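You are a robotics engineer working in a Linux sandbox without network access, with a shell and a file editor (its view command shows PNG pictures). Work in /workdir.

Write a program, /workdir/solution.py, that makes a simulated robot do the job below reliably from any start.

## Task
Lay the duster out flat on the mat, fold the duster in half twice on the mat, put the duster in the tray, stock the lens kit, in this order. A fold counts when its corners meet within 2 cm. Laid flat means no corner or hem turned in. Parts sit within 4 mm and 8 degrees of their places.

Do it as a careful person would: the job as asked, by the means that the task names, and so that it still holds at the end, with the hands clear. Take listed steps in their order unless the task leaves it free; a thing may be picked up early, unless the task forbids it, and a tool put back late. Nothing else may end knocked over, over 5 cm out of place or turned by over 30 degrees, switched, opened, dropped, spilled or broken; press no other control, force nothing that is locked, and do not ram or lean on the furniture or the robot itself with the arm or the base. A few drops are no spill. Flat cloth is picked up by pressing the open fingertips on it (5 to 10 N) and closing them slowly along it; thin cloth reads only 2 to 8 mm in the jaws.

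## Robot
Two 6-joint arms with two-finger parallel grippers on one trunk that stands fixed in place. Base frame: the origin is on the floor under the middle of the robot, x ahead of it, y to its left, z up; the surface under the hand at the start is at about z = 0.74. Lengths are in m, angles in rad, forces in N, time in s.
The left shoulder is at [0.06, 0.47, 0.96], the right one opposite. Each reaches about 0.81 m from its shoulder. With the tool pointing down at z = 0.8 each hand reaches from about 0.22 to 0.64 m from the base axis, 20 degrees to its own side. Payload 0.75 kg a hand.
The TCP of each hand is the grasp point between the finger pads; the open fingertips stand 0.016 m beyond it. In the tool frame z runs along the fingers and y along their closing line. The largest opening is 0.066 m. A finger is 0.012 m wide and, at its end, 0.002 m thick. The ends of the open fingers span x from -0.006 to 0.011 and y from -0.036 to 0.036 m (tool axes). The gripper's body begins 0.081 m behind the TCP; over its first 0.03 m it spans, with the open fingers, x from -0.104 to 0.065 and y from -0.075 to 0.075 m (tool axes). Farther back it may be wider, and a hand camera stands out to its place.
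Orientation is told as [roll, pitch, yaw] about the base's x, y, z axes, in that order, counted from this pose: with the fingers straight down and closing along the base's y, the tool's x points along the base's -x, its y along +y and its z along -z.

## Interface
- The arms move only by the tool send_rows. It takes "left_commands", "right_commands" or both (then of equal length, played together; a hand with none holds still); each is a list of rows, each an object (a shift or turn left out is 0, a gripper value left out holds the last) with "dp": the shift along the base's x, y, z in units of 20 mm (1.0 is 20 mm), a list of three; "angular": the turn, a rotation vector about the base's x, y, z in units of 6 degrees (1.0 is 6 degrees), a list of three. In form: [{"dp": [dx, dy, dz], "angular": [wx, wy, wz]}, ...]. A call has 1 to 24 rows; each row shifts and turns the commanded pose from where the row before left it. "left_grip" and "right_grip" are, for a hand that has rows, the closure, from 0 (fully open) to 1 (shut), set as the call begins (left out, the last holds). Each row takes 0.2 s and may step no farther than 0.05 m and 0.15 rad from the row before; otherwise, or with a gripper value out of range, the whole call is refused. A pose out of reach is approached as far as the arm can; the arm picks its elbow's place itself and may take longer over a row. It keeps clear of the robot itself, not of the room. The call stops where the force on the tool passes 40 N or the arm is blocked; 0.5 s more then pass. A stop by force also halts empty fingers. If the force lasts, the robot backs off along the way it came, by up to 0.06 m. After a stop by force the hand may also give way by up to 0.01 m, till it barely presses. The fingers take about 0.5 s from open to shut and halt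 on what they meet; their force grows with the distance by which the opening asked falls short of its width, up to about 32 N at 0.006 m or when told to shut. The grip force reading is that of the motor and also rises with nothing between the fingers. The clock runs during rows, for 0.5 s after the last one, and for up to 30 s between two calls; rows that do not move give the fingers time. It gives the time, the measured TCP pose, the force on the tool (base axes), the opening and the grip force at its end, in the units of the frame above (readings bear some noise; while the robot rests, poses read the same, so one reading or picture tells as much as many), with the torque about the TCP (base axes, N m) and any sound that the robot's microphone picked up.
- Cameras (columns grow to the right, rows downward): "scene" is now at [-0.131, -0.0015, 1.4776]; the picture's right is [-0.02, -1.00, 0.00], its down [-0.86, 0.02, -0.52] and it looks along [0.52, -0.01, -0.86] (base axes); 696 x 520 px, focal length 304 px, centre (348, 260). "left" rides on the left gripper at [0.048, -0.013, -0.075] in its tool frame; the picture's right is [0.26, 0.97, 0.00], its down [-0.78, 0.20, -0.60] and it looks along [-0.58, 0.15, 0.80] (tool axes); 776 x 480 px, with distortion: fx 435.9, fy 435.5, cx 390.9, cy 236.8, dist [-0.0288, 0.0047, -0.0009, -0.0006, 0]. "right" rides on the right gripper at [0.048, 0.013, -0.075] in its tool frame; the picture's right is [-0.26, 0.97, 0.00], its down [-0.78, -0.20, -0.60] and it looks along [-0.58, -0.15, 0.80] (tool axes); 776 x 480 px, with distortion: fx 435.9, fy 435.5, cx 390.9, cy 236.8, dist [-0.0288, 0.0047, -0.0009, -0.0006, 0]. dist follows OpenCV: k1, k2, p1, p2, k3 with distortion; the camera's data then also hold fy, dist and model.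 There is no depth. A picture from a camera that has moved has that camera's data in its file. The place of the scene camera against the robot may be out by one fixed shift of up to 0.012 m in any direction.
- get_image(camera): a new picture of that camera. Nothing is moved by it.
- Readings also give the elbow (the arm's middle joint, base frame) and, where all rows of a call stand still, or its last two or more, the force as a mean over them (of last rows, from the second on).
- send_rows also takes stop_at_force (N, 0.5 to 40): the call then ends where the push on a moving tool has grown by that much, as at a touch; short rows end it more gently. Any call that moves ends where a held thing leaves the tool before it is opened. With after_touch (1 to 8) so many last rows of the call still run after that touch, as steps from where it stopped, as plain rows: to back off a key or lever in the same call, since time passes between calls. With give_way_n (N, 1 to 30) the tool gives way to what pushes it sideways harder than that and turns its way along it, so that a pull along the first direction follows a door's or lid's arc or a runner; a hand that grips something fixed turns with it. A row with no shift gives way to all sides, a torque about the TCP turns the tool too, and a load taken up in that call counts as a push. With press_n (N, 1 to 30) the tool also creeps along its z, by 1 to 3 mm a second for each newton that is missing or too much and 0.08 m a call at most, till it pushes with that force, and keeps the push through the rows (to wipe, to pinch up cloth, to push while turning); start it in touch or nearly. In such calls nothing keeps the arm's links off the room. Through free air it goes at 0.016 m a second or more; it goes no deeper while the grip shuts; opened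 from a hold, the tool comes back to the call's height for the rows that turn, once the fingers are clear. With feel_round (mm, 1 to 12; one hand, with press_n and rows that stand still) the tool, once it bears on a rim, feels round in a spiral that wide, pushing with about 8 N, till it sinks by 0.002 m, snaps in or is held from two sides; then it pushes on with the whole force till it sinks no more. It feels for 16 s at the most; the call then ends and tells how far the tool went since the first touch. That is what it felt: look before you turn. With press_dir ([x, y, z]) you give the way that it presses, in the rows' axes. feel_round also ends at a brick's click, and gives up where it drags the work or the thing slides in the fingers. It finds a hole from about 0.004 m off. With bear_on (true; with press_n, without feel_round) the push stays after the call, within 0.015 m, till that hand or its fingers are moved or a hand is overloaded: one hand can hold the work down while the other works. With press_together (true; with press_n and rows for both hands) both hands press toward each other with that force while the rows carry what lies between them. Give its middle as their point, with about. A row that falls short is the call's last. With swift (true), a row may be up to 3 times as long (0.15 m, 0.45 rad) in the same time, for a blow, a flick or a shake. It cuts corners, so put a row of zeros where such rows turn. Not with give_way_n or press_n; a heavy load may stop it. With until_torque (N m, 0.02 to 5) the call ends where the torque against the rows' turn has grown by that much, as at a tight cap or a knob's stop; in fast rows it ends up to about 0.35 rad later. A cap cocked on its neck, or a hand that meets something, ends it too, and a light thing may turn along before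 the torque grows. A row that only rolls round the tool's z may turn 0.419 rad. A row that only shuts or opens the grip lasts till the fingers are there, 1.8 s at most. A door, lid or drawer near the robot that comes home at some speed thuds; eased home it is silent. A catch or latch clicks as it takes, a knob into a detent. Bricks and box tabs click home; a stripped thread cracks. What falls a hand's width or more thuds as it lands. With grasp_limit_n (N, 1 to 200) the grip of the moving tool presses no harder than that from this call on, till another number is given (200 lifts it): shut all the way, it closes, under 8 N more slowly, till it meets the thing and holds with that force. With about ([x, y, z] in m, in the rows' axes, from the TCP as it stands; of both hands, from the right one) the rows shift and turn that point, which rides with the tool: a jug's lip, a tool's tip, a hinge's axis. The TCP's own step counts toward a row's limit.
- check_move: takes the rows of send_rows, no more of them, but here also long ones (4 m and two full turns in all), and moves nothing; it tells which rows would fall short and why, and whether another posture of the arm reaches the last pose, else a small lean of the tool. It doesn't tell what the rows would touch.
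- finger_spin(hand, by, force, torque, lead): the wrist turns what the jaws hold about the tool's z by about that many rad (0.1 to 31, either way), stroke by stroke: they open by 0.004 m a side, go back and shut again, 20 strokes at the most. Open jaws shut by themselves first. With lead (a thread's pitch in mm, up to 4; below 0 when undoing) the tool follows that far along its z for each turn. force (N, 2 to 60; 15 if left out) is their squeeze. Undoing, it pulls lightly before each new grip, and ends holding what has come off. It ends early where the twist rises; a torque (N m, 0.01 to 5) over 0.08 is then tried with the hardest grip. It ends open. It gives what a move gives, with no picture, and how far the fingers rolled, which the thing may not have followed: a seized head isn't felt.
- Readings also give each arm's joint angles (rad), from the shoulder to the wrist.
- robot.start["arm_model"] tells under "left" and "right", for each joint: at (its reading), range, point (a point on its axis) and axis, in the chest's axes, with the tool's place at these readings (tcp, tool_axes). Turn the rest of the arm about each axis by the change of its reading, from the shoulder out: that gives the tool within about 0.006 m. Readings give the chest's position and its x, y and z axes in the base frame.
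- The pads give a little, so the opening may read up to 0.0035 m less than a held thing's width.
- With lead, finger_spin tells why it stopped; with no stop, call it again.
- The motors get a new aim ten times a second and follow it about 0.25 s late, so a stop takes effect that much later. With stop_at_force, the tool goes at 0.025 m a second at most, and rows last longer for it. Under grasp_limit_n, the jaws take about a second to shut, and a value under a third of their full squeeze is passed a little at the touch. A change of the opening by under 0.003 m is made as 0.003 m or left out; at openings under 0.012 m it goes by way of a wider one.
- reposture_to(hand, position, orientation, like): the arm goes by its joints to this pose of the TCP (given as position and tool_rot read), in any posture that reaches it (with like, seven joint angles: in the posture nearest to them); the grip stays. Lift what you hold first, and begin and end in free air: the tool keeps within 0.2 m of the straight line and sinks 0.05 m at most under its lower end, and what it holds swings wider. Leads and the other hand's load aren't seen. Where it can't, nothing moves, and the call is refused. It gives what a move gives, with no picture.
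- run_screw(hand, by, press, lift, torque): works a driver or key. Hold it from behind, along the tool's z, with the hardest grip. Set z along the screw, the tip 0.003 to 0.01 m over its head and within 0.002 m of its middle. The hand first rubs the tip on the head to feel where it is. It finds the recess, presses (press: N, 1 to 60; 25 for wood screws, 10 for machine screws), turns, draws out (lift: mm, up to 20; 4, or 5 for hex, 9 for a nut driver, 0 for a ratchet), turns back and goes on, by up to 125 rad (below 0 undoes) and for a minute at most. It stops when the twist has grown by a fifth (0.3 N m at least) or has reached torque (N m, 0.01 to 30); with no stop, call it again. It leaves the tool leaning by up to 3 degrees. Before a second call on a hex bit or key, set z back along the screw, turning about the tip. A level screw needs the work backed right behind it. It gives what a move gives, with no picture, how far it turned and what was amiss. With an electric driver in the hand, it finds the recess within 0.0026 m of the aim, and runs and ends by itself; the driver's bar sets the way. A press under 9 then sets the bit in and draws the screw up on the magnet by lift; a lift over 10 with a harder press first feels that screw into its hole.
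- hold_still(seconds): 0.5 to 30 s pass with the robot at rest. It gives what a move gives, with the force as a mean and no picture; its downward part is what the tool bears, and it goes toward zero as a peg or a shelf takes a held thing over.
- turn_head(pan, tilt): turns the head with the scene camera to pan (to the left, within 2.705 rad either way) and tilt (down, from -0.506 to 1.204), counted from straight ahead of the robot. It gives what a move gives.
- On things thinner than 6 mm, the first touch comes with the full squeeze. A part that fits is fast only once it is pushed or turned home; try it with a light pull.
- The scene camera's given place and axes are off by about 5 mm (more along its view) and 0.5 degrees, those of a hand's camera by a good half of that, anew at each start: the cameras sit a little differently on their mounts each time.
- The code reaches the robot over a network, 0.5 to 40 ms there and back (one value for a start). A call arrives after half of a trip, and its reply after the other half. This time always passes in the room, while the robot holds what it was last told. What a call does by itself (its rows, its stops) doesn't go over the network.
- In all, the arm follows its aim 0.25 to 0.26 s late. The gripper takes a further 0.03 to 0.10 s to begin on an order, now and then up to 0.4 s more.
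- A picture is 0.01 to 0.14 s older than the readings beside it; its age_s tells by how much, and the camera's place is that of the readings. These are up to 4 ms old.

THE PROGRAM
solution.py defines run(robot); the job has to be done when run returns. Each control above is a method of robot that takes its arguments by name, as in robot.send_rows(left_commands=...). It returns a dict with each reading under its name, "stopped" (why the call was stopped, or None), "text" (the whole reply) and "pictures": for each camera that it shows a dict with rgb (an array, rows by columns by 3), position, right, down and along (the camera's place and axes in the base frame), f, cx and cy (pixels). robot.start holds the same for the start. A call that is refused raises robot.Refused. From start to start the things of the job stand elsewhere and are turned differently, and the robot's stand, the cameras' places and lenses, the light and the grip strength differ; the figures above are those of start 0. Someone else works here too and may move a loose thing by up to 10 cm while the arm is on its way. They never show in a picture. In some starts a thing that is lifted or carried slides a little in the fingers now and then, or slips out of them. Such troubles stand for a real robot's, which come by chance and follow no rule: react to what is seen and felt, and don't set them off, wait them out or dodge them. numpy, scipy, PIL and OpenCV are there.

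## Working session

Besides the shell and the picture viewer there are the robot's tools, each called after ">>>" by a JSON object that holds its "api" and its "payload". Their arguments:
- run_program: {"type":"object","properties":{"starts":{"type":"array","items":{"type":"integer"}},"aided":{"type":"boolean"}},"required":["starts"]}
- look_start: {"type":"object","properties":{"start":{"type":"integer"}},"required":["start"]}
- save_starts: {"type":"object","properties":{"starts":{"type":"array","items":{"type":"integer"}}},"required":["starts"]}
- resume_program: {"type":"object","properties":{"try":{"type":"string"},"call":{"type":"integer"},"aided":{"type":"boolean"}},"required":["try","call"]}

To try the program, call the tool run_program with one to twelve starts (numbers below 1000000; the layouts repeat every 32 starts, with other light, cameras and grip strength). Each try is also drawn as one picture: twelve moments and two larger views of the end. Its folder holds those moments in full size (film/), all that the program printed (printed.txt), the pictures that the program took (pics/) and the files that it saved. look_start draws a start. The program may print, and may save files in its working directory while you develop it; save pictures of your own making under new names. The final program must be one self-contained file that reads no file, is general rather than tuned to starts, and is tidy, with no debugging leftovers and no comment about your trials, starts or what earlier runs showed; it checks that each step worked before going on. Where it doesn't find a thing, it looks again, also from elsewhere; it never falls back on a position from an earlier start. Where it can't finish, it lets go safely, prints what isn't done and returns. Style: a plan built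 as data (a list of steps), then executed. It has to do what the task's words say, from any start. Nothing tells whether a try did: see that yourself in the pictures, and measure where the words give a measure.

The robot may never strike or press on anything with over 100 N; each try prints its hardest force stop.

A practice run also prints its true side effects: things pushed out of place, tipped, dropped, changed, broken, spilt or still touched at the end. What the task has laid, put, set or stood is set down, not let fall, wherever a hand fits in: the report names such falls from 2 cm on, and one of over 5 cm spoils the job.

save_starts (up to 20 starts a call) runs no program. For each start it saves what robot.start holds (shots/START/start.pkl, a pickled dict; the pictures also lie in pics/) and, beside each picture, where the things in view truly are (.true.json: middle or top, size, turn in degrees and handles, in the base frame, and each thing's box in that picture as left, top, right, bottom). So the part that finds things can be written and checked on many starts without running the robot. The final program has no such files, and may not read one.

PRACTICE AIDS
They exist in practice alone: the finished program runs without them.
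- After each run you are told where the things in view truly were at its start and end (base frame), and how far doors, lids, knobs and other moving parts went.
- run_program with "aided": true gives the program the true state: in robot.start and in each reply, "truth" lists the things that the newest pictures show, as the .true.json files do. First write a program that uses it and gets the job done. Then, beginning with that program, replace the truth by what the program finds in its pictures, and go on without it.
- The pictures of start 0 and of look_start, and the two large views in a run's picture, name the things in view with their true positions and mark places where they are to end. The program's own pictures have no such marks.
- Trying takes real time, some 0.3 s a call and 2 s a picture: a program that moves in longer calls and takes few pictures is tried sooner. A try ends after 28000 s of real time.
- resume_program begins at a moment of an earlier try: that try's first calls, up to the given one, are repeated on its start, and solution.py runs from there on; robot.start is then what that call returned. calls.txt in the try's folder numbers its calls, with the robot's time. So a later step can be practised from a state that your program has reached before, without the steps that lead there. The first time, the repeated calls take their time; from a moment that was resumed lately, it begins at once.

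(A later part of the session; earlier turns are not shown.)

```bash
cd /workdir && cat src/30_arms* src/40_pinch*
```

```text
# ---------------------------------------------------------------- the robot

class Rig:
    """Moves the arms and takes pictures, correcting both by what calibrate found."""

    def __init__(self, robot):
        self.robot, self.state = robot, robot.start
        self.errors = {camera: np.zeros(9) for camera in ("scene", *HANDS)}
        self.random = np.random.default_rng(0)
        self.backdrop = None
        self.trail = dict.fromkeys(HANDS, 1)  # 1 where held cloth leaves the jaws towards the heading yaw, else -1

    def reading(self, hand):
        axes = Rotation.from_euler("xyz", self.state[hand + "_tool_rot"]).as_matrix() @ FINGERS_DOWN
        return np.array(self.state[hand + "_position"]), axes

    def corrected(self, hand, p, axes, sign=1):
        twist = sign * posture(hand, p, axes)[1] @ self.errors[hand][:6]
        return p + twist[3:], turn(twist[:3]) @ axes

    def tool(self, hand):
        return self.corrected(hand, *self.reading(hand))

    def tips(self, hand):
        p, axes = self.tool(hand)
        return p + FINGERTIP * axes[:, 2]

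    def pose(self, hand):
        p, axes = self.tool(hand)
        lean = np.degrees(np.arccos(np.clip(-axes[2, 2], -1, 1))) * towards(heading(axes[:, 2]))
        yaw, ahead = heading((leaning(*lean).T @ axes)[:, 1]) - 90, bearing(hand, p)
        return np.r_[p, ahead + wrap(yaw - ahead), lean]

    def width(self, hand):
        return self.state[hand + "_width"]

    def force(self, hand):
        return np.array(self.state[hand + "_contact_force"])

    def shot(self, camera):
        """An uncorrected view, and a function that corrects it for given errors."""
        view = View.of(self.robot.get_image(camera=camera)["pictures"][camera])
        if camera == "scene":
            return view, lambda errors: view.moved(errors[:6], view.position)
        p, axes = self.reading(camera)
        twists = posture(camera, p, axes)[1]
        return view, lambda errors: view.moved(
            twists @ errors[:6] + np.r_[0, 0, 0, axes @ errors[6:]], p)

    def look(self, camera):
        return self.shot(camera)[1](self.errors[camera])

    def send(self, rows, grip=None, **options):
        """Play rows of (shift, turn) for each hand; grip gives openings. True if all were played."""
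        for hand, opening in (grip or {}).items():
            options[hand + "_grip"] = 1 - opening / FULL_OPENING
        for first in range(0, max(map(len, rows.values())), 24):
            commands = {hand + "_commands": [{"dp": list(shift / 0.02), "angular": list(np.degrees(spin) / 6)}
                                             for shift, spin in steps[first:first + 24]]
                        for hand, steps in rows.items()}
            self.state = self.robot.send_rows(**commands, **options)
            show(self, rows)  #D
            if self.state["stopped"] or "short by" in self.state["text"]:
                return False
        return True

    def shift(self, shifts, step=0.02, rows=1, **options):
        rows = max(rows, *(int(np.ceil(norm(shift) / step)) for shift in shifts.values()))
        return self.send({hand: [(np.asarray(shift, float) / rows, np.zeros(3))] * rows
                          for hand, shift in shifts.items()}, **options)

    def stay(self, hands, rows=1, **options):
        return self.shift({hand: np.zeros(3) for hand in hands}, rows=rows, **options)

    def rows_through(self, paths):
        rows = {}
        for hand, poses in paths.items():
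            stations = [self.reading(hand)] + [self.corrected(hand, pose[:3], tool_axes(*pose[3:]), -1) for pose in poses]
            rows[hand] = [(b[0] - a[0], turn_between(a[1], b[1])) for a, b in zip(stations, stations[1:])]
        split = {hand: [] for hand in rows}
        for together in zip(*rows.values()):
            parts = 1 + int(max(max(norm(shift) / 0.049, norm(spin) / 0.145) for shift, spin in together))
            for hand, (shift, spin) in zip(rows, together):
                split[hand] += [(shift / parts, spin / parts)] * parts
        return split

    def move(self, paths, step=0.04, **options):
        """Take each hand through its poses (one, or as many as the other's), leaning it where reach needs that."""
        paths = {hand: np.vstack([self.pose(hand), path]) for hand, path in paths.items()}
        for hand, path in paths.items():
            ahead = bearing(hand, path.T)
            path[:, 3] = ahead + wrap(path[:, 3] - ahead)
        dense = {hand: [] for hand in paths}
        for leg in range(1, max(map(len, paths.values()))):
            count = 1 + int(max(max(norm(change[:3]) / step, norm(change[3:]) / 6)
                                for change in (path[leg] - path[leg - 1] for path in paths.values())))
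            for hand, path in paths.items():
                dense[hand] += [within_reach(hand, pose) for pose in np.linspace(*path[leg - 1:leg + 1], count + 1)[1:]]
        for _ in range(5):
            if self.send(self.rows_through(dense), **options):
                return True
            done = np.argmin(sum(norm((np.array(poses) - self.pose(hand)) * POSE_SCALE, axis=1)
                                 for hand, poses in dense.items()))
            dense = {hand: poses[done + 2:] for hand, poses in dense.items()}
            if "left the tool" not in (self.state["stopped"] or "left the tool") or not any(dense.values()):
                break
        return False

    def settle(self, poses, within=0.0015, **options):
        """Repeat a short move till the soft joints have really got there, or what lies below holds the hand up."""
        poses = {hand: np.array(within_reach(hand, pose)) for hand, pose in poses.items()}
        for attempt in range(4):
            for hand, pose in poses.items():
                if attempt and self.force(hand)[2] > 12:
                    pose[2] = max(pose[2], self.pose(hand)[2])
            misses = [self.pose(hand) - pose for hand, pose in poses.items()]
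            if all(norm(miss[:3]) < within and norm(miss[3:]) < 500 * within for miss in misses):
                break
            self.move(poses, step=0.02, **options)

    def miss(self, hand, pose):
        """The turn and the shift that would take a hand to a pose."""
        p, axes = self.tool(hand)
        return np.r_[turn_between(axes, tool_axes(*pose[3:])), pose[:3] - p]

    def swoop(self, fixes, drop, deeper=0.0, **options):
        """Back off with every joint and come straight down again, moved by a fix, so that the joints stick as before."""
        rows = {}
        for hand, fix in fixes.items():
            twists = posture(hand, *self.reading(hand))[1]
            rates = np.linalg.solve(twists, np.r_[0, 0, 0, UP])
            way = np.where(np.abs(rates) > 0.5, np.sign(rates), [-1, 1, 1, 1, 1, 1])
            up = np.r_[0, 0, 0, UP] * drop
            aside = twists @ (way * np.radians([1.2, 0.8, 0.8, 3, 3, 3]))
            aside[5] = 0.006
            steps = [up, aside] + [(fix - aside) / 2] * 2 + [-up / 3] * round(3 + 3 * deeper / drop)
            rows[hand] = [(step[3:], step[:3]) for step in steps]
        return self.send(rows, **options)

    def rise(self, hands, z):
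        self.shift({hand: UP * max(0.0, z - self.pose(hand)[2]) for hand in hands}, step=0.03)

    def park(self, hands=HANDS):
        away = [hand for hand in hands if norm(self.pose(hand)[:3] - PARKED[hand][:3]) > 0.04]
        if away:
            self.move({hand: [np.r_[self.pose(hand)[:2], max(self.pose(hand)[2], 0.93), self.pose(hand)[3:]],
                              PARKED[hand]] for hand in away})

    def calibrate(self, shots, mat):
        """Refine the errors of joints and cameras, and the mat's place, by views of the mat's border."""
        joints = np.r_[np.radians([0.5, 0.5, 0.5, 2, 2, 3]), [0.0005] * 3]
        spread = np.r_[np.radians([0.5] * 3), [0.01] * 6, joints, joints]
        cameras = ("scene", *HANDS)
        known = np.array([self.errors[camera] for camera in cameras])
        seen = [(cameras.index(camera), correct, mat_border(view.rgb)) for camera, view, correct in shots]

        def misfit(x):
            errors = known + (x[2:] * spread).reshape(3, 9)
            return np.concatenate([off_border(correct(errors[i]), pixels, mat + x[:2] / 100) * 0.2
                                   for i, correct, pixels in seen if len(pixels) > 20] + [x[2:] * 0.5])

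        x = least_squares(misfit, np.zeros(29), loss="soft_l1", f_scale=0.5).x
        self.errors = dict(zip(cameras, known + (x[2:] * spread).reshape(3, 9)))
        log("calibrated", mat + x[:2] / 100, [(c, np.degrees(e[:6]).round(2).tolist(), (e[6:] * 1000).round(1).tolist()) if c != "scene" else (np.degrees(e[:3]).round(2).tolist(), (e[3:6] * 1000).round(1).tolist()) for c, e in self.errors.items()], "rms px", np.sqrt(np.mean(misfit(x)[:-27] ** 2)) * 5, [len(s[2]) for s in seen])  #D
        return mat + x[:2] / 100


SURVEY = [
    {"left": (-0.08, 0.17, 0.97, -55, 0, 0), "right": (-0.17, -0.24, 0.97, 50, 6, 8)},
    {"left": (0.02, 0.20, 0.88, -115, 0, 0), "right": (-0.13, -0.20, 0.88, 5, 20, 2)},
    {"left": (0.0, 0.07, 0.88, 15, 10, 3), "right": (-0.15, -0.22, 0.88, 95, 0, 15)},
]


def survey(rig):
    """Find the mat, and calibrate the arms and cameras on it. Returns its centre."""
    rig.move({hand: PARKED[hand] for hand in HANDS}, grip=dict.fromkeys(HANDS, FULL_OPENING))
    for pan, tilt in [(0.22, 0.9), (0.0, 1.0), (0.45, 0.9)]:
        rig.state = rig.robot.turn_head(pan=pan, tilt=tilt)
        shots = [("scene", *rig.shot("scene"))]
        table = shots[0][1].from_above([0.5, 0.2], 0.45, 0.002)
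        places = table.places(pixels_of(mat_mask(table.rgb)))
        if len(places) and np.all(np.abs(np.ptp(places, axis=0) - 2 * MAT_HALF) < 0.06):
            break
    else:
        raise Failed("the mat was not found")
    mat, rig.backdrop = (places.min(0) + places.max(0)) / 2, shots[0][1].rgb
    fingers = {hand: [] for hand in HANDS}
    for poses in SURVEY:
        rig.move({hand: np.add(pose, [*mat, 0, 0, 0, 0]) for hand, pose in poses.items()})
        rig.stay(HANDS)
        for hand in HANDS:
            shots.append((hand, *rig.shot(hand)))
            fingers[hand].append(shots[-1][1].in_frame(*rig.reading(hand)))
    for hand in HANDS:
        rig.errors[hand][6:] = camera_offset(fingers[hand])
    log("OFFSETS", [rig.errors[hand][6:] * 1000 for hand in HANDS])  #D
    return rig.calibrate(shots, mat)


# ---------------------------------------------------------------- taking hold of cloth

PRESS = {"press_n": 7, "press_dir": [0, 0, -1]}
PINCH_OPENING = 0.05


def wrist_for(hand, point, pleat, leeway, least_tilt=0, margin=0.015):
    """(cost, yaw, tilt) of the best way to pinch up a pleat of that heading at a point, or None."""
    ahead = bearing(hand, point)
    options = []
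    for off in range(-leeway, leeway + 1, 5 if leeway < 30 else 10):
        for yaw in (ahead + wrap(pleat + off - ahead), ahead + wrap(pleat + off + 180 - ahead)):
            if abs(yaw - ahead) > 115:
                continue
            for tilt in range(least_tilt, 42, 3):
                if all(reachable(hand, tips_at(point + side * margin * towards(ahead), z, yaw, tilt))
                       for side, z in [(1, TABLE), (-1, TABLE), (0, TABLE + 0.06)]):
                    options.append((abs(off) + 0.3 * tilt + 0.1 * abs(yaw - ahead), yaw, tilt))
                    break
    return min(options, default=None)


def roll_of(rig, hand):
    return np.degrees(np.arcsin(rig.tool(hand)[1][2, 1]))


def rock(rig, rolls, rows):
    """Press the fingertips down while rolling them. Returns each hand's roll and height."""
    still = np.zeros(3)
    rig.send({hand: [(still, at(towards(rig.pose(hand)[3]), 0) * np.radians(roll - roll_of(rig, hand)) / 2)] * 2
              + [(still, still)] * rows for hand, roll in rolls.items()}, **PRESS)
    return {hand: (roll_of(rig, hand), rig.tips(hand)[2]) for hand in rolls}


def press_level(rig, hands):
    """Press both fingertips of each hand on the table: it sits lowest where they are level."""
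    one = rock(rig, dict.fromkeys(hands, -4), 7)
    other = rock(rig, dict.fromkeys(hands, 4), 2)
    level = {hand: np.clip((one[hand][0] + other[hand][0]) / 2 + np.degrees(
        (one[hand][1] - other[hand][1]) / (rig.width(hand) + 0.002)), -3, 3) for hand in hands}
    got = rock(rig, level, 1)
    if any(abs(got[hand][0] - level[hand]) > 0.5 for hand in hands):
        got = rock(rig, level, 1)
    log("level", level, got)  #D


@dataclass
class Hold:
    """Where to pinch: at a tip of the cloth, in a pleat of that heading.

    With an offset the outer fingertip stands that far from the tip; without, the jaws close across the tip.
    """
    tip: Tip
    pleat: float
    offset: np.ndarray = None

    @classmethod
    def across(cls, tip):
        return cls(tip, heading(tip.outward))

    def wrist(self, hand):
        if self.offset is None:
            return wrist_for(hand, self.tip.point - 0.02 * self.tip.outward, self.pleat, 50)
        return wrist_for(hand, self.tip.point + self.offset - 0.01 * self.tip.outward, self.pleat, 20, 15)


def viewpoint(point, z, yaw, tilt, aside=0.0):
    """A pose from which the hand's camera sees a point between the open fingers."""
    pose = tips_at(point, z, yaw, tilt)
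    pose[:3] = at(point, z) - tool_axes(*pose[3:]) @ [-0.028, aside, 0.095]
    return pose


def height_of(views, point):
    """The height of the cloth's border, which the first view shows over a point of the table."""
    masks = [duster_mask(view.rgb) for view in views]
    pixel = views[0].project(at(point, TABLE))
    steps = np.linspace(-0.012, 0.012, 25)
    square = np.array([(x, y, 0) for x in steps for y in steps])

    def mismatch(z):
        points = views[0].on_plane(pixel, z) + square
        one, other = (sample(mask, view.project(points)) for mask, view in zip(masks, views))
        return np.mean(one != other) + 0.3 * (z - TABLE)

    return min(TABLE + np.arange(0, 0.05, 0.002), key=mismatch)


def pinch_spot(views, hold, yaw, opening):
    """Where to close the jaws, from two close views of the tip; None if it is not there."""
    def cloth_at(z, around, radius):
        chart = views[0].from_above(around, 0.08, 0.0005, z)
        mask = opened(duster_mask(chart.rgb), 5)
        places = chart.places(pixels_of(mask))
        return chart, mask, places[norm(places - around, axis=1) < radius]

    _, _, cloth = cloth_at(TABLE, hold.tip.point, 0.035 if hold.offset is not None else 0.05)
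    if len(cloth) < 50:
        save("p", views[0].rgb, text="none")  #D
        return None
    seen = cloth[np.argmax(cloth @ hold.tip.outward)]
    z = height_of(views, seen)
    end = views[0].on_plane(views[0].project(at(seen, TABLE)), z)[:2]
    chart, mask, cloth = cloth_at(z, end, 0.025)
    across, steps = towards(yaw + 90), np.arange(-0.05, 0.0501, 0.001)
    if hold.offset is not None:
        spot = end + hold.offset - across * np.sign(across @ hold.tip.outward) * opening / 2
    else:
        inward = unit(cloth.mean(0) - end)
        for depth in np.arange(0.014, 0.029, 0.002):
            covered = steps[sample(mask, chart.pixels(end + depth * inward + steps[:, None] * across))]
            if len(covered) > 1000 * opening + 3:
                break
        if len(covered) == 0:
            return None
        slack = max(0, (np.ptp(covered) - opening) / 2 - 0.003)
        middle = (covered[0] + covered[-1]) / 2
        spot = end + depth * inward + across * (middle - np.clip(middle, -slack, slack))
    save("p", chart.rgb, chart.pixels(np.array([hold.tip.point, end, spot + across * opening / 2, spot - across * opening / 2])), f"z{(z - TABLE) * 1000:.0f} {off_corner(at(end, z))}")  #D
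    return spot


def holding(rig, hand):
    return 0.0002 < rig.width(hand) < 0.025 and rig.state[hand + "_grip_force"] > 1.5


def touch_down(rig, spots, wrists, opening, within, aim=None):
    """Press the level fingertips on the spots, after rehearsing the way in the air; land again where they miss.

    After each landing, aim may tell a better spot for the hand.
    """
    hover = 0.016
    poses = {hand: tips_at(spot, TABLE + hover, *wrists[hand]) for hand, spot in spots.items()}
    rig.move({hand: [pose + np.r_[height * UP, 0, 0, 0] for height in (0.03, 0.004)] for hand, pose in poses.items()},
             step=0.03, grip=dict.fromkeys(spots, opening))
    for _ in range(2):
        rig.swoop({hand: rig.miss(hand, pose) for hand, pose in poses.items()}, 0.015)
    fixes, drop, deeper = {hand: rig.miss(hand, pose) * 0.7 for hand, pose in poses.items()}, 0.015, hover
    for attempt in range(6):
        rig.swoop(fixes, drop, deeper)
        rig.stay(fixes, rows=4, **PRESS)
        if aim:
            poses = {hand: tips_at(aim(hand), TABLE + hover, *wrists[hand]) for hand in fixes}
        misses = {hand: rig.miss(hand, poses[hand]) * [1, 1, 1, 1, 1, 0] for hand in fixes}
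        log("TOUCH", *[(h, (m[3:5] * 1000).round(1).tolist(), np.degrees(m[:3]).round(1).tolist(), rig.force(h)) for h, m in misses.items()])  #D
        fixes = {hand: miss for hand, miss in misses.items()
                 if max(norm(miss[3:]), 0.115 * abs(miss[:2] @ towards(wrists[hand][0]))) > within * (1 + 0.15 * attempt)}
        drop, deeper = 0.021, 0.0
        if not fixes:
            break


def shut_on(rig, hands):
    """Close the pressed fingertips along the cloth. Returns the hands that missed, opened again."""
    for hand in hands: hp(rig, hand)  #D
    for _ in range(3):
        if rig.stay(hands, grip=dict.fromkeys(hands, 0), grasp_limit_n=30, **PRESS) and all(
                rig.width(hand) < 0.006 for hand in hands):
            break
    rig.stay(hands)
    for hand in hands: hp(rig, hand); log("SHUT", _calls[0], hand, rig.width(hand), rig.state[hand + "_grip_force"], rig.tips(hand), own())  #D
    missed = [hand for hand in hands if not holding(rig, hand)]
    if missed:
        rig.shift({hand: 0.04 * UP for hand in missed})
    return missed


def close_on(rig, spots, wrists, opening, lift=0.055):
    """Press the fingertips on the spots, close them along the cloth and lift. Returns the hands that missed."""
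    poses = {hand: tips_at(spot, TABLE + 0.009, *wrists[hand]) for hand, spot in spots.items()}
    rig.move({hand: [pose + np.r_[height * UP, 0, 0, 0] for height in (0.04, 0.012)] for hand, pose in poses.items()},
             step=0.02, grip=dict.fromkeys(spots, opening))
    rig.settle(poses, 0.002)
    press_level(rig, spots)
    for _ in range(3):
        if rig.stay(spots, grip=dict.fromkeys(spots, 0), grasp_limit_n=30, **PRESS) and all(
                rig.width(hand) < 0.006 for hand in spots):
            break
    rig.shift({hand: lift * UP for hand in spots}, grip=dict.fromkeys(spots, 0), grasp_limit_n=200)
    for hand in spots: log("PINCH", hand, opening, wrists[hand], rig.width(hand), off_corner(rig.tips(hand)))  #D
    return [hand for hand in spots if not holding(rig, hand)]


def pinch(rig, holds):
    """Pinch up the cloth at each given hand's hold. True if every hand has it."""
    wrists = {hand: hold.wrist(hand)[1:] for hand, hold in holds.items()}
    waiting, opening = list(holds), PINCH_OPENING
    for hand, hold in holds.items():
        rig.trail[hand] = -np.sign(hold.tip.outward @ towards(wrists[hand][0]))
    rig.rise(waiting, 0.86)
    for attempt in range(3):
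        views = {hand: [] for hand in waiting}
        for aside in (0.03, 0.0):
            poses = {hand: viewpoint(holds[hand].tip.point, TABLE, *wrists[hand], aside * SIDE_OF[hand])
                     for hand in waiting}
            if aside and not attempt:
                poses = {hand: [np.r_[pose[:2], 0.88, pose[3:]], pose] for hand, pose in poses.items()}
            rig.move(poses, grip=dict.fromkeys(waiting, FULL_OPENING))
            for hand in waiting:
                views[hand].insert(0, rig.look(hand))
        spots = {hand: pinch_spot(views[hand], holds[hand], wrists[hand][0], opening) for hand in waiting}
        if any(spot is None for spot in spots.values()):
            return False
        waiting = close_on(rig, spots, wrists, opening)
        if not waiting:
            return True
        opening = min(FULL_OPENING, opening + 0.008)
    return False


def let_go(rig, hands, opening=0.03):
    rig.stay(hands, grip=dict.fromkeys(hands, opening))
    rig.rise(hands, 0.86)


def set_down(rig, hands):
    rig.move({hand: rig.pose(hand) - np.r_[max(0, rig.tips(hand)[2] - TABLE - 0.02) * UP, 0, 0, 0] for hand in hands})
    let_go(rig, hands)


def span(rig):
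    return norm(rig.tips("left") - rig.tips("right"))


def stretch(rig, most):
    """Part the hands till the cloth is taut, or to the given width."""
    apart = unit(rig.tips("left") - rig.tips("right"))
    for _ in range(4):
        before = span(rig)
        if before > most - 0.004 or not all(holding(rig, hand) for hand in HANDS):
            break
        way = apart * (most + 0.006 - before) / 2
        rig.shift({"left": way, "right": -way}, step=0.004, stop_at_force=5)
        log("stretch", before, span(rig))  #D
        if span(rig) < before + 0.004:
            break


def stroke_wrist(hand, start, end):
    farthest = max(start, end, key=lambda p: norm(p - SHOULDER[hand][:2]))
    return wrist_for(hand, farthest, bearing(hand, farthest), 0, 2, margin=0.002)


def share_in_reach(hand, start, shift):
    """How much of a stroke along the table a hand can make."""
    return next((share for share in np.arange(1, 0, -0.025) if stroke_wrist(hand, start, start + share * shift)), 0)


def drag(rig, strokes):
    """Press the shut fingertips of each hand on the cloth at a start and pull it along the table to an end."""
    wrists = {hand: stroke_wrist(hand, *stroke)[1:] for hand, stroke in strokes.items()}
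    rig.rise(strokes, 0.82)
    rig.move({hand: [tips_at(start, z, *wrists[hand]) for z in (0.82, TABLE + 0.025)]
              for hand, (start, _) in strokes.items()}, grip=dict.fromkeys(strokes, 0))
    rig.settle({hand: tips_at(start, TABLE + 0.008, *wrists[hand]) for hand, (start, _) in strokes.items()}, 0.003)
    rig.stay(strokes, rows=7, **PRESS)
    begun = {hand: rig.tips(hand)[:2] for hand in strokes}
    pieces = 1 + int(max(norm(end - start) for start, end in strokes.values()) / 0.025)
    for piece in range(1, pieces + 3):
        ways = {hand: begun[hand] + (end - start) * min(1, piece / pieces) - rig.tips(hand)[:2]
                for hand, (start, end) in strokes.items()}
        if piece > pieces and max(map(norm, ways.values())) < 0.004:
            break
        rig.shift({hand: at(way, 0) for hand, way in ways.items()}, step=0.008, **PRESS)
    rig.move({hand: rig.pose(hand) + np.r_[0.06 * UP, 0, 0, 0] for hand in strokes}, step=0.02)
```

```bash
cd /workdir && cat src/50_spread*
```

```text
# ---------------------------------------------------------------- spreading the duster

DIAGONAL = 0.355


def duster_outline(rig, mat, note=""):
    """The duster's outline on the table, as the scene camera sees it."""
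    view = rig.look("scene")
    chart = view.from_above(mat, 0.33, 0.0015, TABLE + 0.002)
    mask = largest(opened(duster_mask(chart.rgb), 3))
    if mask.sum() < 500:
        raise Failed("the duster is not in sight")
    outline = outline_of(chart, mask)
    vp(view, chart, f"{note} A={area_of(outline):.4f}", [tip.point for tip in tips_of(outline)])  #D
    return outline


def area_of(outline):
    return cv2.contourArea(outline.astype(np.float32))


def hanging_cloth(rig, camera, top):
    """A view, and the pixels in it of the cloth that hangs below top."""
    view = rig.look(camera)
    mask = yellower_than_walls(view.rgb)
    if camera == "scene":
        mask &= ~(yellower_than_walls(rig.backdrop) & (cv2.absdiff(view.rgb, rig.backdrop).max(2) < 30))
        frame = view.project([top + [0, y, z] for y, z in [(-0.27, 0.02), (0.27, 0.02), (0.27, -0.52), (-0.27, -0.52)]])
        mask &= cv2.fillConvexPoly(np.zeros(mask.shape), frame.round().astype(np.int32), 1) > 0
    return view, pixels_of(largest(opened(mask, 3)))


def upright(view, pixels, point, axis):
    """The places of pixels in the upright plane through a point that is square to the base's x (0) or y (1)."""
    rays = view.rays(pixels)
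    return view.position + rays * (point[axis] - view.position[axis]) / rays[:, [axis]]


def hanging_shape(rig):
    """How far the duster hangs below the hands, and the area that it spans."""
    top = (rig.tips("left") + rig.tips("right")) / 2
    view, pixels = hanging_cloth(rig, "scene", top)
    if len(pixels) < 50:
        return SIDE, 0.0
    points = upright(view, pixels, top, 0)
    area = area_of(cv2.convexHull(points[:, 1:].astype(np.float32)))
    save("s", view.rgb[0:360, 170:530], [view.project(c) - [170, 0] for c in own()], f"D={top[2] - points[:, 2].min():.3f} A={area:.3f} {[off_corner(rig.tips(h)) for h in HANDS]}"); log("HANG", top, own() - top, span(rig), [(rig.width(h), rig.state[h + "_grip_force"]) for h in HANDS])  #D
    return np.clip(top[2] - points[:, 2].min(), 0.15, 0.33), area


def hands_holding(rig):
    return [hand for hand in HANDS if holding(rig, hand)]


def near_edge(mat):
    return mat[0] - MAT_HALF[0] - 0.025


def in_the_open(mat, point):
    """Whether a place is clear of the tray and of the table's edge."""
    return point[1] > mat[1] - MAT_HALF[1] - 0.012 and point[0] > near_edge(mat) + 0.01


def take_an_end(rig, mat, outline):
    """Pinch any end of the duster, or else its middle, with the hand that gets there best."""
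    options = [(tip.angle + Hold.across(tip).wrist(hand)[0] + 120 * rig.random.random(), hand, tip)
               for tip in tips_of(outline, bluntest=160) for hand in HANDS
               if in_the_open(mat, tip.point - [0.015, 0.03]) and Hold.across(tip).wrist(hand)]
    if options:
        _, hand, tip = min(options, key=lambda option: option[0])
        pinch(rig, {hand: Hold.across(tip)})
        return
    middle = max(grid_round(outline.mean(0), [0.06, 0.06], [0.01, 0.01]),
                 key=lambda p: cv2.pointPolygonTest(outline.astype(np.float32), p.tolist(), True))
    for hand in HANDS:
        wrist = wrist_for(hand, middle, bearing(hand, middle), 20)
        if wrist:
            close_on(rig, {hand: middle}, {hand: wrist[1:]}, PINCH_OPENING)
            return
    raise Failed("the duster is out of reach")


def dangle(rig, mat, hand, roll):
    """Let the duster hang from one raised hand, leaving its jaws that far round from the top."""
    top = np.array([0.39, 0.08 if hand == "left" else np.clip(mat[1] - 0.2, -0.08, -0.04), 1.40])
    ahead, now = bearing(hand, top), rig.pose(hand)
    raised = tips_at(top, top[2], ahead - SIDE_OF[hand] * roll + 90 * (1 - rig.trail[hand]), 72, ahead)
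    rig.move({hand: [np.r_[now[:2], max(now[2], 1.05), now[3:]], raised]})
    rig.stay([hand], rows=8)


def level_at(hand, point, back=0.0):
    """The pose with level fingers that point across the table, their tips that far short of a point."""
    yaw = -90 * SIDE_OF[hand]
    return np.r_[point - (back + FINGERTIP) * at(towards(yaw), 0), yaw, 90 * towards(yaw)]


def lowest_of(points):
    return points[points[:, 2] < points[:, 2].min() + 0.003].mean(0)


def lean_of(points, tip, above):
    """How far the middle of the hanging cloth lies beside its tip, that far above it."""
    band = points[(np.abs(points[:, 2] - tip[2] - above) < 0.003) & (norm(points - tip, axis=1) < above + 0.04)]
    return np.clip((band.min(0) + band.max(0)) / 2 - tip, -0.012, 0.012) * [1, 1, 0] if len(band) else np.zeros(3)


def lowest_corner(rig, hand, top, above):
    """Where to take the cloth that hangs from top, that far above its lowest tip; None if it is not seen."""
    scene, frontal = hanging_cloth(rig, "scene", top)
    if len(frontal) < 100:
        return None
    tip, sights = lowest_of(upright(scene, frontal, top, 0)), []
    save("s", scene.rgb[0:360, 170:530], [scene.project(c) - [170, 0] for c in [tip, *own()[np.argsort(own()[:, 2])[:1]]]], f"D={top[2] - tip[2]:.3f} {[off_corner(top)]}")  #D
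    for back, lower, aside in [(0.15, 0.05, 0.0), (0.09, 0.02, 0.03), (0.09, 0.02, -0.03)]:
        rig.move({hand: level_at(hand, at(tip + [aside, 0, 0], max(tip[2] - lower, 0.92)), back)}, grip={hand: FULL_OPENING})
        view, pixels = hanging_cloth(rig, hand, top)
        if len(pixels) < 200:
            save("a", view.rgb, text="none")  #D
            return None
        tip = lowest_of(upright(view, pixels, tip, 1))
        save("a", view.rgb, [view.project(tip), view.project(own()[own()[:, 2].argmin()])] if len(own()) else [], f"{hand[0]} {off_corner(tip)}")  #D
        sights.append((view.position, unit(tip - view.position)))
        tip[1] = lowest_of(upright(scene, frontal, tip, 0))[1]
    (one, from_one), (two, from_two) = sights[1:]
    ranges, gap = np.linalg.lstsq(np.c_[from_one, -from_two], two - one, rcond=None)[:2]
    crossing = two + ranges[1] * from_two
    log("TIP", "scene", (own()[own()[:, 2].argmin()] - tip) * 1000, "hand", (own()[own()[:, 2].argmin()] - crossing) * 1000, np.sqrt(gap.sum()) * 1000, norm(frontal - scene.project(crossing), axis=1).min())  #D
    if gap.sum() < 0.005 ** 2 and norm(frontal - scene.project(crossing), axis=1).min() < 5 and norm(crossing - tip) < 0.07:
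        tip = crossing
    sideways = upright(view, pixels, tip, 1)
    tip = lowest_of(sideways)
    return tip + above * UP + lean_of(sideways, tip, above) + lean_of(upright(scene, frontal, tip, 0), tip, above)


def take_lowest_corner(rig, mat, holder):
    """Dangle the duster and take its lowest tip, which is a corner, with the other hand. True if both hold it."""
    taker = HANDS[holder == "left"]
    rig.trail[taker] = 1
    for roll, above in [(90, 0.02), (125, 0.025), (70, 0.03), (150, 0.035)]:
        dangle(rig, mat, holder, roll)
        if not holding(rig, holder):
            break
        spot = lowest_corner(rig, taker, rig.tips(holder), above)
        if spot is not None:
            rig.settle({taker: level_at(taker, spot, 0.05)}, 0.004)
            rig.move({taker: level_at(taker, spot, -0.014)}, step=0.015)
            rig.settle({taker: level_at(taker, spot, -0.014)}, 0.004)
            rig.stay([taker], grip={taker: 0}, grasp_limit_n=200)
            rig.stay([taker], rows=2)
            hp(rig, taker, "air"); log("AIR", taker, rig.width(taker), rig.state[taker + "_grip_force"], off_corner(rig.tips(taker)), (own()[off_corner(rig.tips(taker))[0]] - rig.tips(taker)) if len(own()) else None, span(rig))  #D
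            if holding(rig, taker) and (rig.width(taker) > 0.001 or not holding(rig, holder)):
                return holding(rig, holder)
            rig.stay([taker], grip={taker: FULL_OPENING})
            rig.move({taker: level_at(taker, spot, 0.2)})
    return False


def hand_over(rig, mat, holder):
    """Pass the duster on by its lowest corner, unless the hands then hold it by a whole diagonal."""
    if not take_lowest_corner(rig, mat, holder):
        if hands_holding(rig) == [holder]:
            rig.park([HANDS[holder == "left"]])
            put_down(rig, mat, holder)
    elif span(rig) < DIAGONAL:
        hold_abreast(rig, mat, 0.9 * span(rig))
        rig.stay([holder], grip={holder: FULL_OPENING})
        rig.shift({holder: np.array([0, 0.06 * SIDE_OF[holder], 0.04])})


def put_down(rig, mat, hand):
    """Lower the duster from one hand onto the middle of the mat."""
    place = np.array([mat[0] - 0.08, min(mat[1], 0.12) if hand == "right" else mat[1]])
    yaw = bearing(hand, place)
    rig.move({hand: [tips_at(place + [0.04, 0], 1.2, yaw, 30), tips_at(place, TABLE + 0.04, yaw, 15)]})
    let_go(rig, [hand], FULL_OPENING)


def abreast(rig, y, width, x, z, tilt, lean=None):
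    """Poses for the hands on a line across the table, the right one at y."""
    places = {"left": (x, y + width), "right": (x, y)}
    return {hand: tips_at(p, z, -87 * SIDE_OF[hand] * rig.trail[hand], tilt, bearing(hand, p) if lean is None else lean)
            for hand, p in places.items()}


def hold_abreast(rig, mat, width):
    hung = abreast(rig, min(mat[1] - 0.14, 0.06), width, mat[0] - 0.04, 1.17, 35)
    lift = np.r_[max(0, 0.88 - min(rig.pose(hand)[2] for hand in HANDS)) * UP, 0, 0, 0]
    rig.move({hand: [rig.pose(hand) + lift, hung[hand]] for hand in HANDS})
    rig.move(hung)


def right_reach(y, distance):
    """How far ahead a place at y is when it has that distance from the right shoulder."""
    return SHOULDER["right"][0] + np.sqrt(distance ** 2 - (y - SHOULDER["right"][1]) ** 2)


def lay(rig, y, width, depth, touch, ending):
    """Let the hanging cloth touch down at x = touch, and trail it towards the robot through the last stations.

    True if both hands still hold it.
    """
    touch = min(touch, right_reach(y, 0.755))
    log("LAY", width, depth, y, touch)  #D
    stations = [(touch, TABLE + depth + 0.04, 35), (touch - 0.06, TABLE + depth - 0.03, 35), *ending]
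    for part in (stations[:1], stations[1:]):
        poses = [abreast(rig, y, width, *station) for station in part]
        rig.move({hand: [pose[hand] for pose in poses] for hand in HANDS}, step=0.025)
        if len(hands_holding(rig)) < 2:
            return False
    return True


def take_next_corner(rig, mat, width, depth):
    """Lay down the triangle that hangs from a diagonal, and take its apex with the left hand."""
    y = np.clip(max(mat[1] - 0.15, 0.03), mat[1] - 0.18, mat[1] + 0.25 - width)
    near, rest = near_edge(mat) + 0.025, max(0.02, depth - 0.24)
    if not lay(rig, y, width, depth, near + min(depth, 0.24) + 0.08,
               [(near + 0.03, TABLE + rest + 0.03, 25), (near, TABLE + rest, 25)]):
        return
    set_down(rig, ["left"])
    rig.park(["left"])
    held, options = rig.tips("right")[:2], []
    for tip in tips_of(duster_outline(rig, mat, "laid")):
        hem = tip.point - held
        if hem[0] > 0.08 and norm(hem) > 0.22 and Hold.across(tip).wrist("left"):
            options.append((max(0, abs(norm(hem) - SIDE + 0.015) - 0.015) * 1000
                            + 0.5 * abs(tip.angle - 90) + 0.5 * heading(hem), tip))
    log("NEXT", [(cost, tip.point, norm(tip.point - held), tip.angle, off_corner(tip.point)) for cost, tip in options])  #D
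    if options:
        pinch(rig, {"left": Hold.across(min(options, key=lambda option: option[0])[1])})
    else:
        set_down(rig, ["right"])


def right_hem(mat):
    """The y at which the spread duster's right hem is clear of the tray and yet in reach."""
    return np.clip(-0.03, mat[1] - 0.188, mat[1] - 0.165)


def lay_over_edge(rig, mat, width, depth):
    """Trail the hanging cloth out till its held hem is past the table's edge, where it unfurls when let go."""
    edge = near_edge(mat)
    if not lay(rig, right_hem(mat) + 0.037, width, depth, edge + 0.40,
               [(edge + 0.03, TABLE + 0.08, 10), (edge - 0.035, TABLE + 0.06, 20, 180), (edge - 0.035, TABLE + 0.016, 30, 180)]):
        return
    rig.look("scene"); log("OVER", own())  #D
    rig.stay(HANDS, grip=dict.fromkeys(HANDS, 0.03))
    rig.shift({hand: np.array([0.04, 0, 0.08]) for hand in HANDS})


def hem_holds(mat, outline):
    """Holds at both ends of the cleanest hem that the hands can reach, in pleats that run along it; or None."""
    tips = [tip for tip in tips_of(outline, bluntest=135) if in_the_open(mat, tip.point)]
    options = []
    for left, right in permutations(tips, 2):
        hem = left.point - right.point
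        outward = towards(heading(hem) - 90)
        outward *= np.sign((left.point - outline.mean(0)) @ outward)
        beyond = (outline - left.point) @ outward
        if 0.22 < norm(hem) < 0.335 and -20 < heading(hem) < 130 and beyond.max() < 0.04 and beyond.min() < -0.1:
            sag = norm(outline - (left.point + right.point) / 2, axis=1).min()
            cost = 1000 * abs(norm(hem) - SIDE) + 0.5 * (abs(left.angle - 90) + abs(right.angle - 90)) + 500 * (beyond.max() + sag)
            options.append((cost + 0.1 * abs(heading(hem) - 90), {
                hand: Hold(Tip(tip.point, unit(outward + SIDE_OF[hand] * unit(hem)), 90), heading(hem),
                           -0.005 * outward - 0.02 * SIDE_OF[hand] * unit(hem)) for hand, tip in zip(HANDS, (left, right))}))
    log("HEMS", [(cost, [off_corner(hold.tip.point) for hold in holds.values()], [bool(hold.wrist(hand)) for hand, hold in holds.items()]) for cost, holds in options])  #D
    return next((holds for cost, holds in sorted(options, key=lambda option: option[0])
                 if cost < 120 and all(hold.wrist(hand) for hand, hold in holds.items())), None)


def far_corners(outline):
    """The left and the right end of a far hem that lies at its full length; or None."""
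    options = []
    for left, right in permutations(tips_of(outline, bluntest=125), 2):
        hem = left.point - right.point
        ahead = towards(heading(hem) - 90)
        if abs(norm(hem) - SIDE) < 0.028 and ahead[0] > 0.7 and np.max((outline - left.point) @ ahead) < 0.02:
            options.append((abs(norm(hem) - SIDE), [left.point, right.point]))
    return np.array(min(options, key=lambda option: option[0])[1]) if options else None


def lies_square(mat, outline):
    """Whether the cloth has its full width all the way from its far hem to the table's edge."""
    corners = far_corners(outline)
    if corners is None:
        return False
    along = unit(corners[0] - corners[1])
    on_table = outline[outline[:, 0] > near_edge(mat) + 0.015]
    across, behind = ((on_table - corners[1]) @ np.c_[along, towards(heading(along) + 90)]).T
    lengths = np.array([behind[np.abs(across - side) < 0.015].max(initial=0.01) for side in (0, norm(corners[0] - corners[1]))])
    ends = corners[::-1] + lengths[:, None] * towards(heading(along) + 90)
    fill = area_of(on_table) / (lengths.mean() * SIDE)
    log("SQUARE", norm(corners[0] - corners[1]), lengths, ends, fill)  #D
    return fill > 0.95 and all(end[0] < near_edge(mat) + 0.03 or length > SIDE - 0.012 for end, length in zip(ends, lengths))


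def draw_onto_mat(rig, mat):
    """Pull the duster onto the mat by its far corners: by both as far as the right hand reaches, then by turns."""
    far = mat[0] - MAT_HALF[0] + SIDE + 0.008
    goals = np.array([[far, right_hem(mat) + SIDE], [far, right_hem(mat)]])
    for _ in range(12):
        rig.park()
        corners = far_corners(duster_outline(rig, mat, "draw"))
        log("DRAW", corners is not None and goals - corners)  #D
        if corners is None or np.max(goals[:, 0] - corners[:, 0]) < 0.018:
            return
        along, lags = unit(corners[0] - corners[1]), goals - corners
        starts = corners + 0.015 * (towards(heading(along) + 90) - np.outer([1, -1], along))
        share = share_in_reach("right", starts[1], lags[1])
        if share * lags[:, 0].min() > 0.025:
            strokes = {hand: (start, start + share * lag) for hand, start, lag in zip(HANDS, starts, lags)}
        else:
            last = np.argmax(lags[:, 0])
            outward = 1 - 2 * last
            shift = np.array([min(lags[last, 0], np.ptp(lags[:, 0]) + 0.025), outward * np.clip(outward * lags[last, 1], 0.002, 0.01)])
            share, hand = max((share_in_reach(hand, starts[last], shift), hand) for hand in HANDS)
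            if share * shift[0] < 0.012:
                return
            strokes = {hand: (starts[last], starts[last] + share * shift)}
        log("STROKES", strokes)  #D
        drag(rig, strokes)


@dataclass
class Sheet:
    """The four-sided figure that an outline follows; corners run far left, far right, near right, near left."""
    corners: np.ndarray
    gaps: np.ndarray
    waviness: float

    @classmethod
    def of(cls, outline):
        box = cv2.boxPoints(cv2.minAreaRect(outline.astype(np.float32))).astype(float)
        box = box[np.argsort(-wrap(heading((box - box.mean(0)).T) + 90))]
        corners = np.roll(box, -np.argmax(box @ [1, 1]), 0)
        for tolerance in (0.015, 0.005):
            lines = []
            for start, end in zip(corners, np.roll(corners, -1, 0)):
                along = unit(end - start)
                s, d = ((outline - start) @ np.c_[along, along[::-1] * [-1, 1]]).T
                near = (np.abs(d) < tolerance) & (s > 0.012) & (s < norm(end - start) - 0.012)
                slope, offset = np.polyfit(s[near], d[near], 1) if near.sum() > 15 else (0, 0)
                normal = along[::-1] * [-1, 1] - slope * along
                lines.append(np.r_[normal, normal @ start + offset])
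            lines = np.array(lines)
            corners = np.array([np.linalg.solve(lines[[i - 1, i], :2], lines[[i - 1, i], 2]) for i in range(4)])
        return cls(corners, np.array([norm(outline - corner, axis=1).min() for corner in corners]),
                   np.abs(outline @ lines[:, :2].T - lines[:, 2]).min(1).max())

    @property
    def sides(self):
        return norm(np.roll(self.corners, -1, 0) - self.corners, axis=1)


def sheet_seen(rig, mat, note=""):
    rig.park()
    sheet = Sheet.of(duster_outline(rig, mat, note))
    log("SHEET", note, sheet.corners, sheet.sides, sheet.gaps, sheet.waviness, [off_corner(c) for c in sheet.corners])  #D
    return sheet


def has_shape(sheet, mat, width, depth, leeway):
    """Whether the sheet is a plain rectangle of that size on the mat."""
    return (np.all(np.abs(sheet.sides - [width, depth] * 2) < leeway) and max(sheet.gaps.max(), sheet.waviness) < 0.016
            and np.all(np.abs(sheet.corners - mat) < MAT_HALF + 0.015))


def lies_flat(rig, mat):
    return has_shape(sheet_seen(rig, mat, "flat?"), mat, SIDE, SIDE, 0.014)


def work_in_the_air(rig, mat):
    """Open out the duster between both hands, and go on as its shape allows."""
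    diagonal = span(rig) > DIAGONAL
    width = span(rig) + 0.008
    hold_abreast(rig, mat, width)
    if not diagonal:
        stretch(rig, 0.275)
        width = max(width, span(rig) + 0.008)
    depth, area = hanging_shape(rig)
    if len(hands_holding(rig)) < 2:
        return
    if diagonal:
        take_next_corner(rig, mat, width, depth)
    elif area > 0.066 and depth > 0.25:
        lay_over_edge(rig, mat, width, depth)
    else:
        let_go(rig, [HANDS[rig.random.integers(2)]], FULL_OPENING)


def duster_found(rig, mat):
    """The outline of the duster on the table; if it is not there, it may cling to a shut hand."""
    for hand in HANDS:
        try:
            return duster_outline(rig, mat, "free")
        except Failed:
            put_down(rig, mat, hand)
            rig.park()
    return duster_outline(rig, mat)


def spread(rig, mat):
    """Pass the duster from corner to corner till it hangs open, trail it out, and draw it onto the mat."""
    retakes, drawn = 0, False
    for _ in range(70):
        hands = hands_holding(rig)
        log("ROUND", rig.state["time"], _calls[0], hands, retakes)  #D
        idle = [hand for hand in HANDS if hand not in hands]
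        if hands and idle and rig.width(idle[0]) < 0.01:
            rig.stay(idle, grip={idle[0]: FULL_OPENING})
        rig.park(idle)
        if len(hands) == 2:
            work_in_the_air(rig, mat)
            drawn = False
        elif hands:
            hand_over(rig, mat, hands[0])
            retakes = 0
        else:
            outline = duster_found(rig, mat)
            if not drawn and lies_square(mat, outline):
                draw_onto_mat(rig, mat)
                drawn = True
                if lies_flat(rig, mat):
                    return
            elif area_of(outline) > 0.03 and retakes < 3 and (holds := hem_holds(mat, outline)):
                pinch(rig, holds)
                retakes += 1
            else:
                take_an_end(rig, mat, outline)
    raise Failed("the duster would not lie flat")
```

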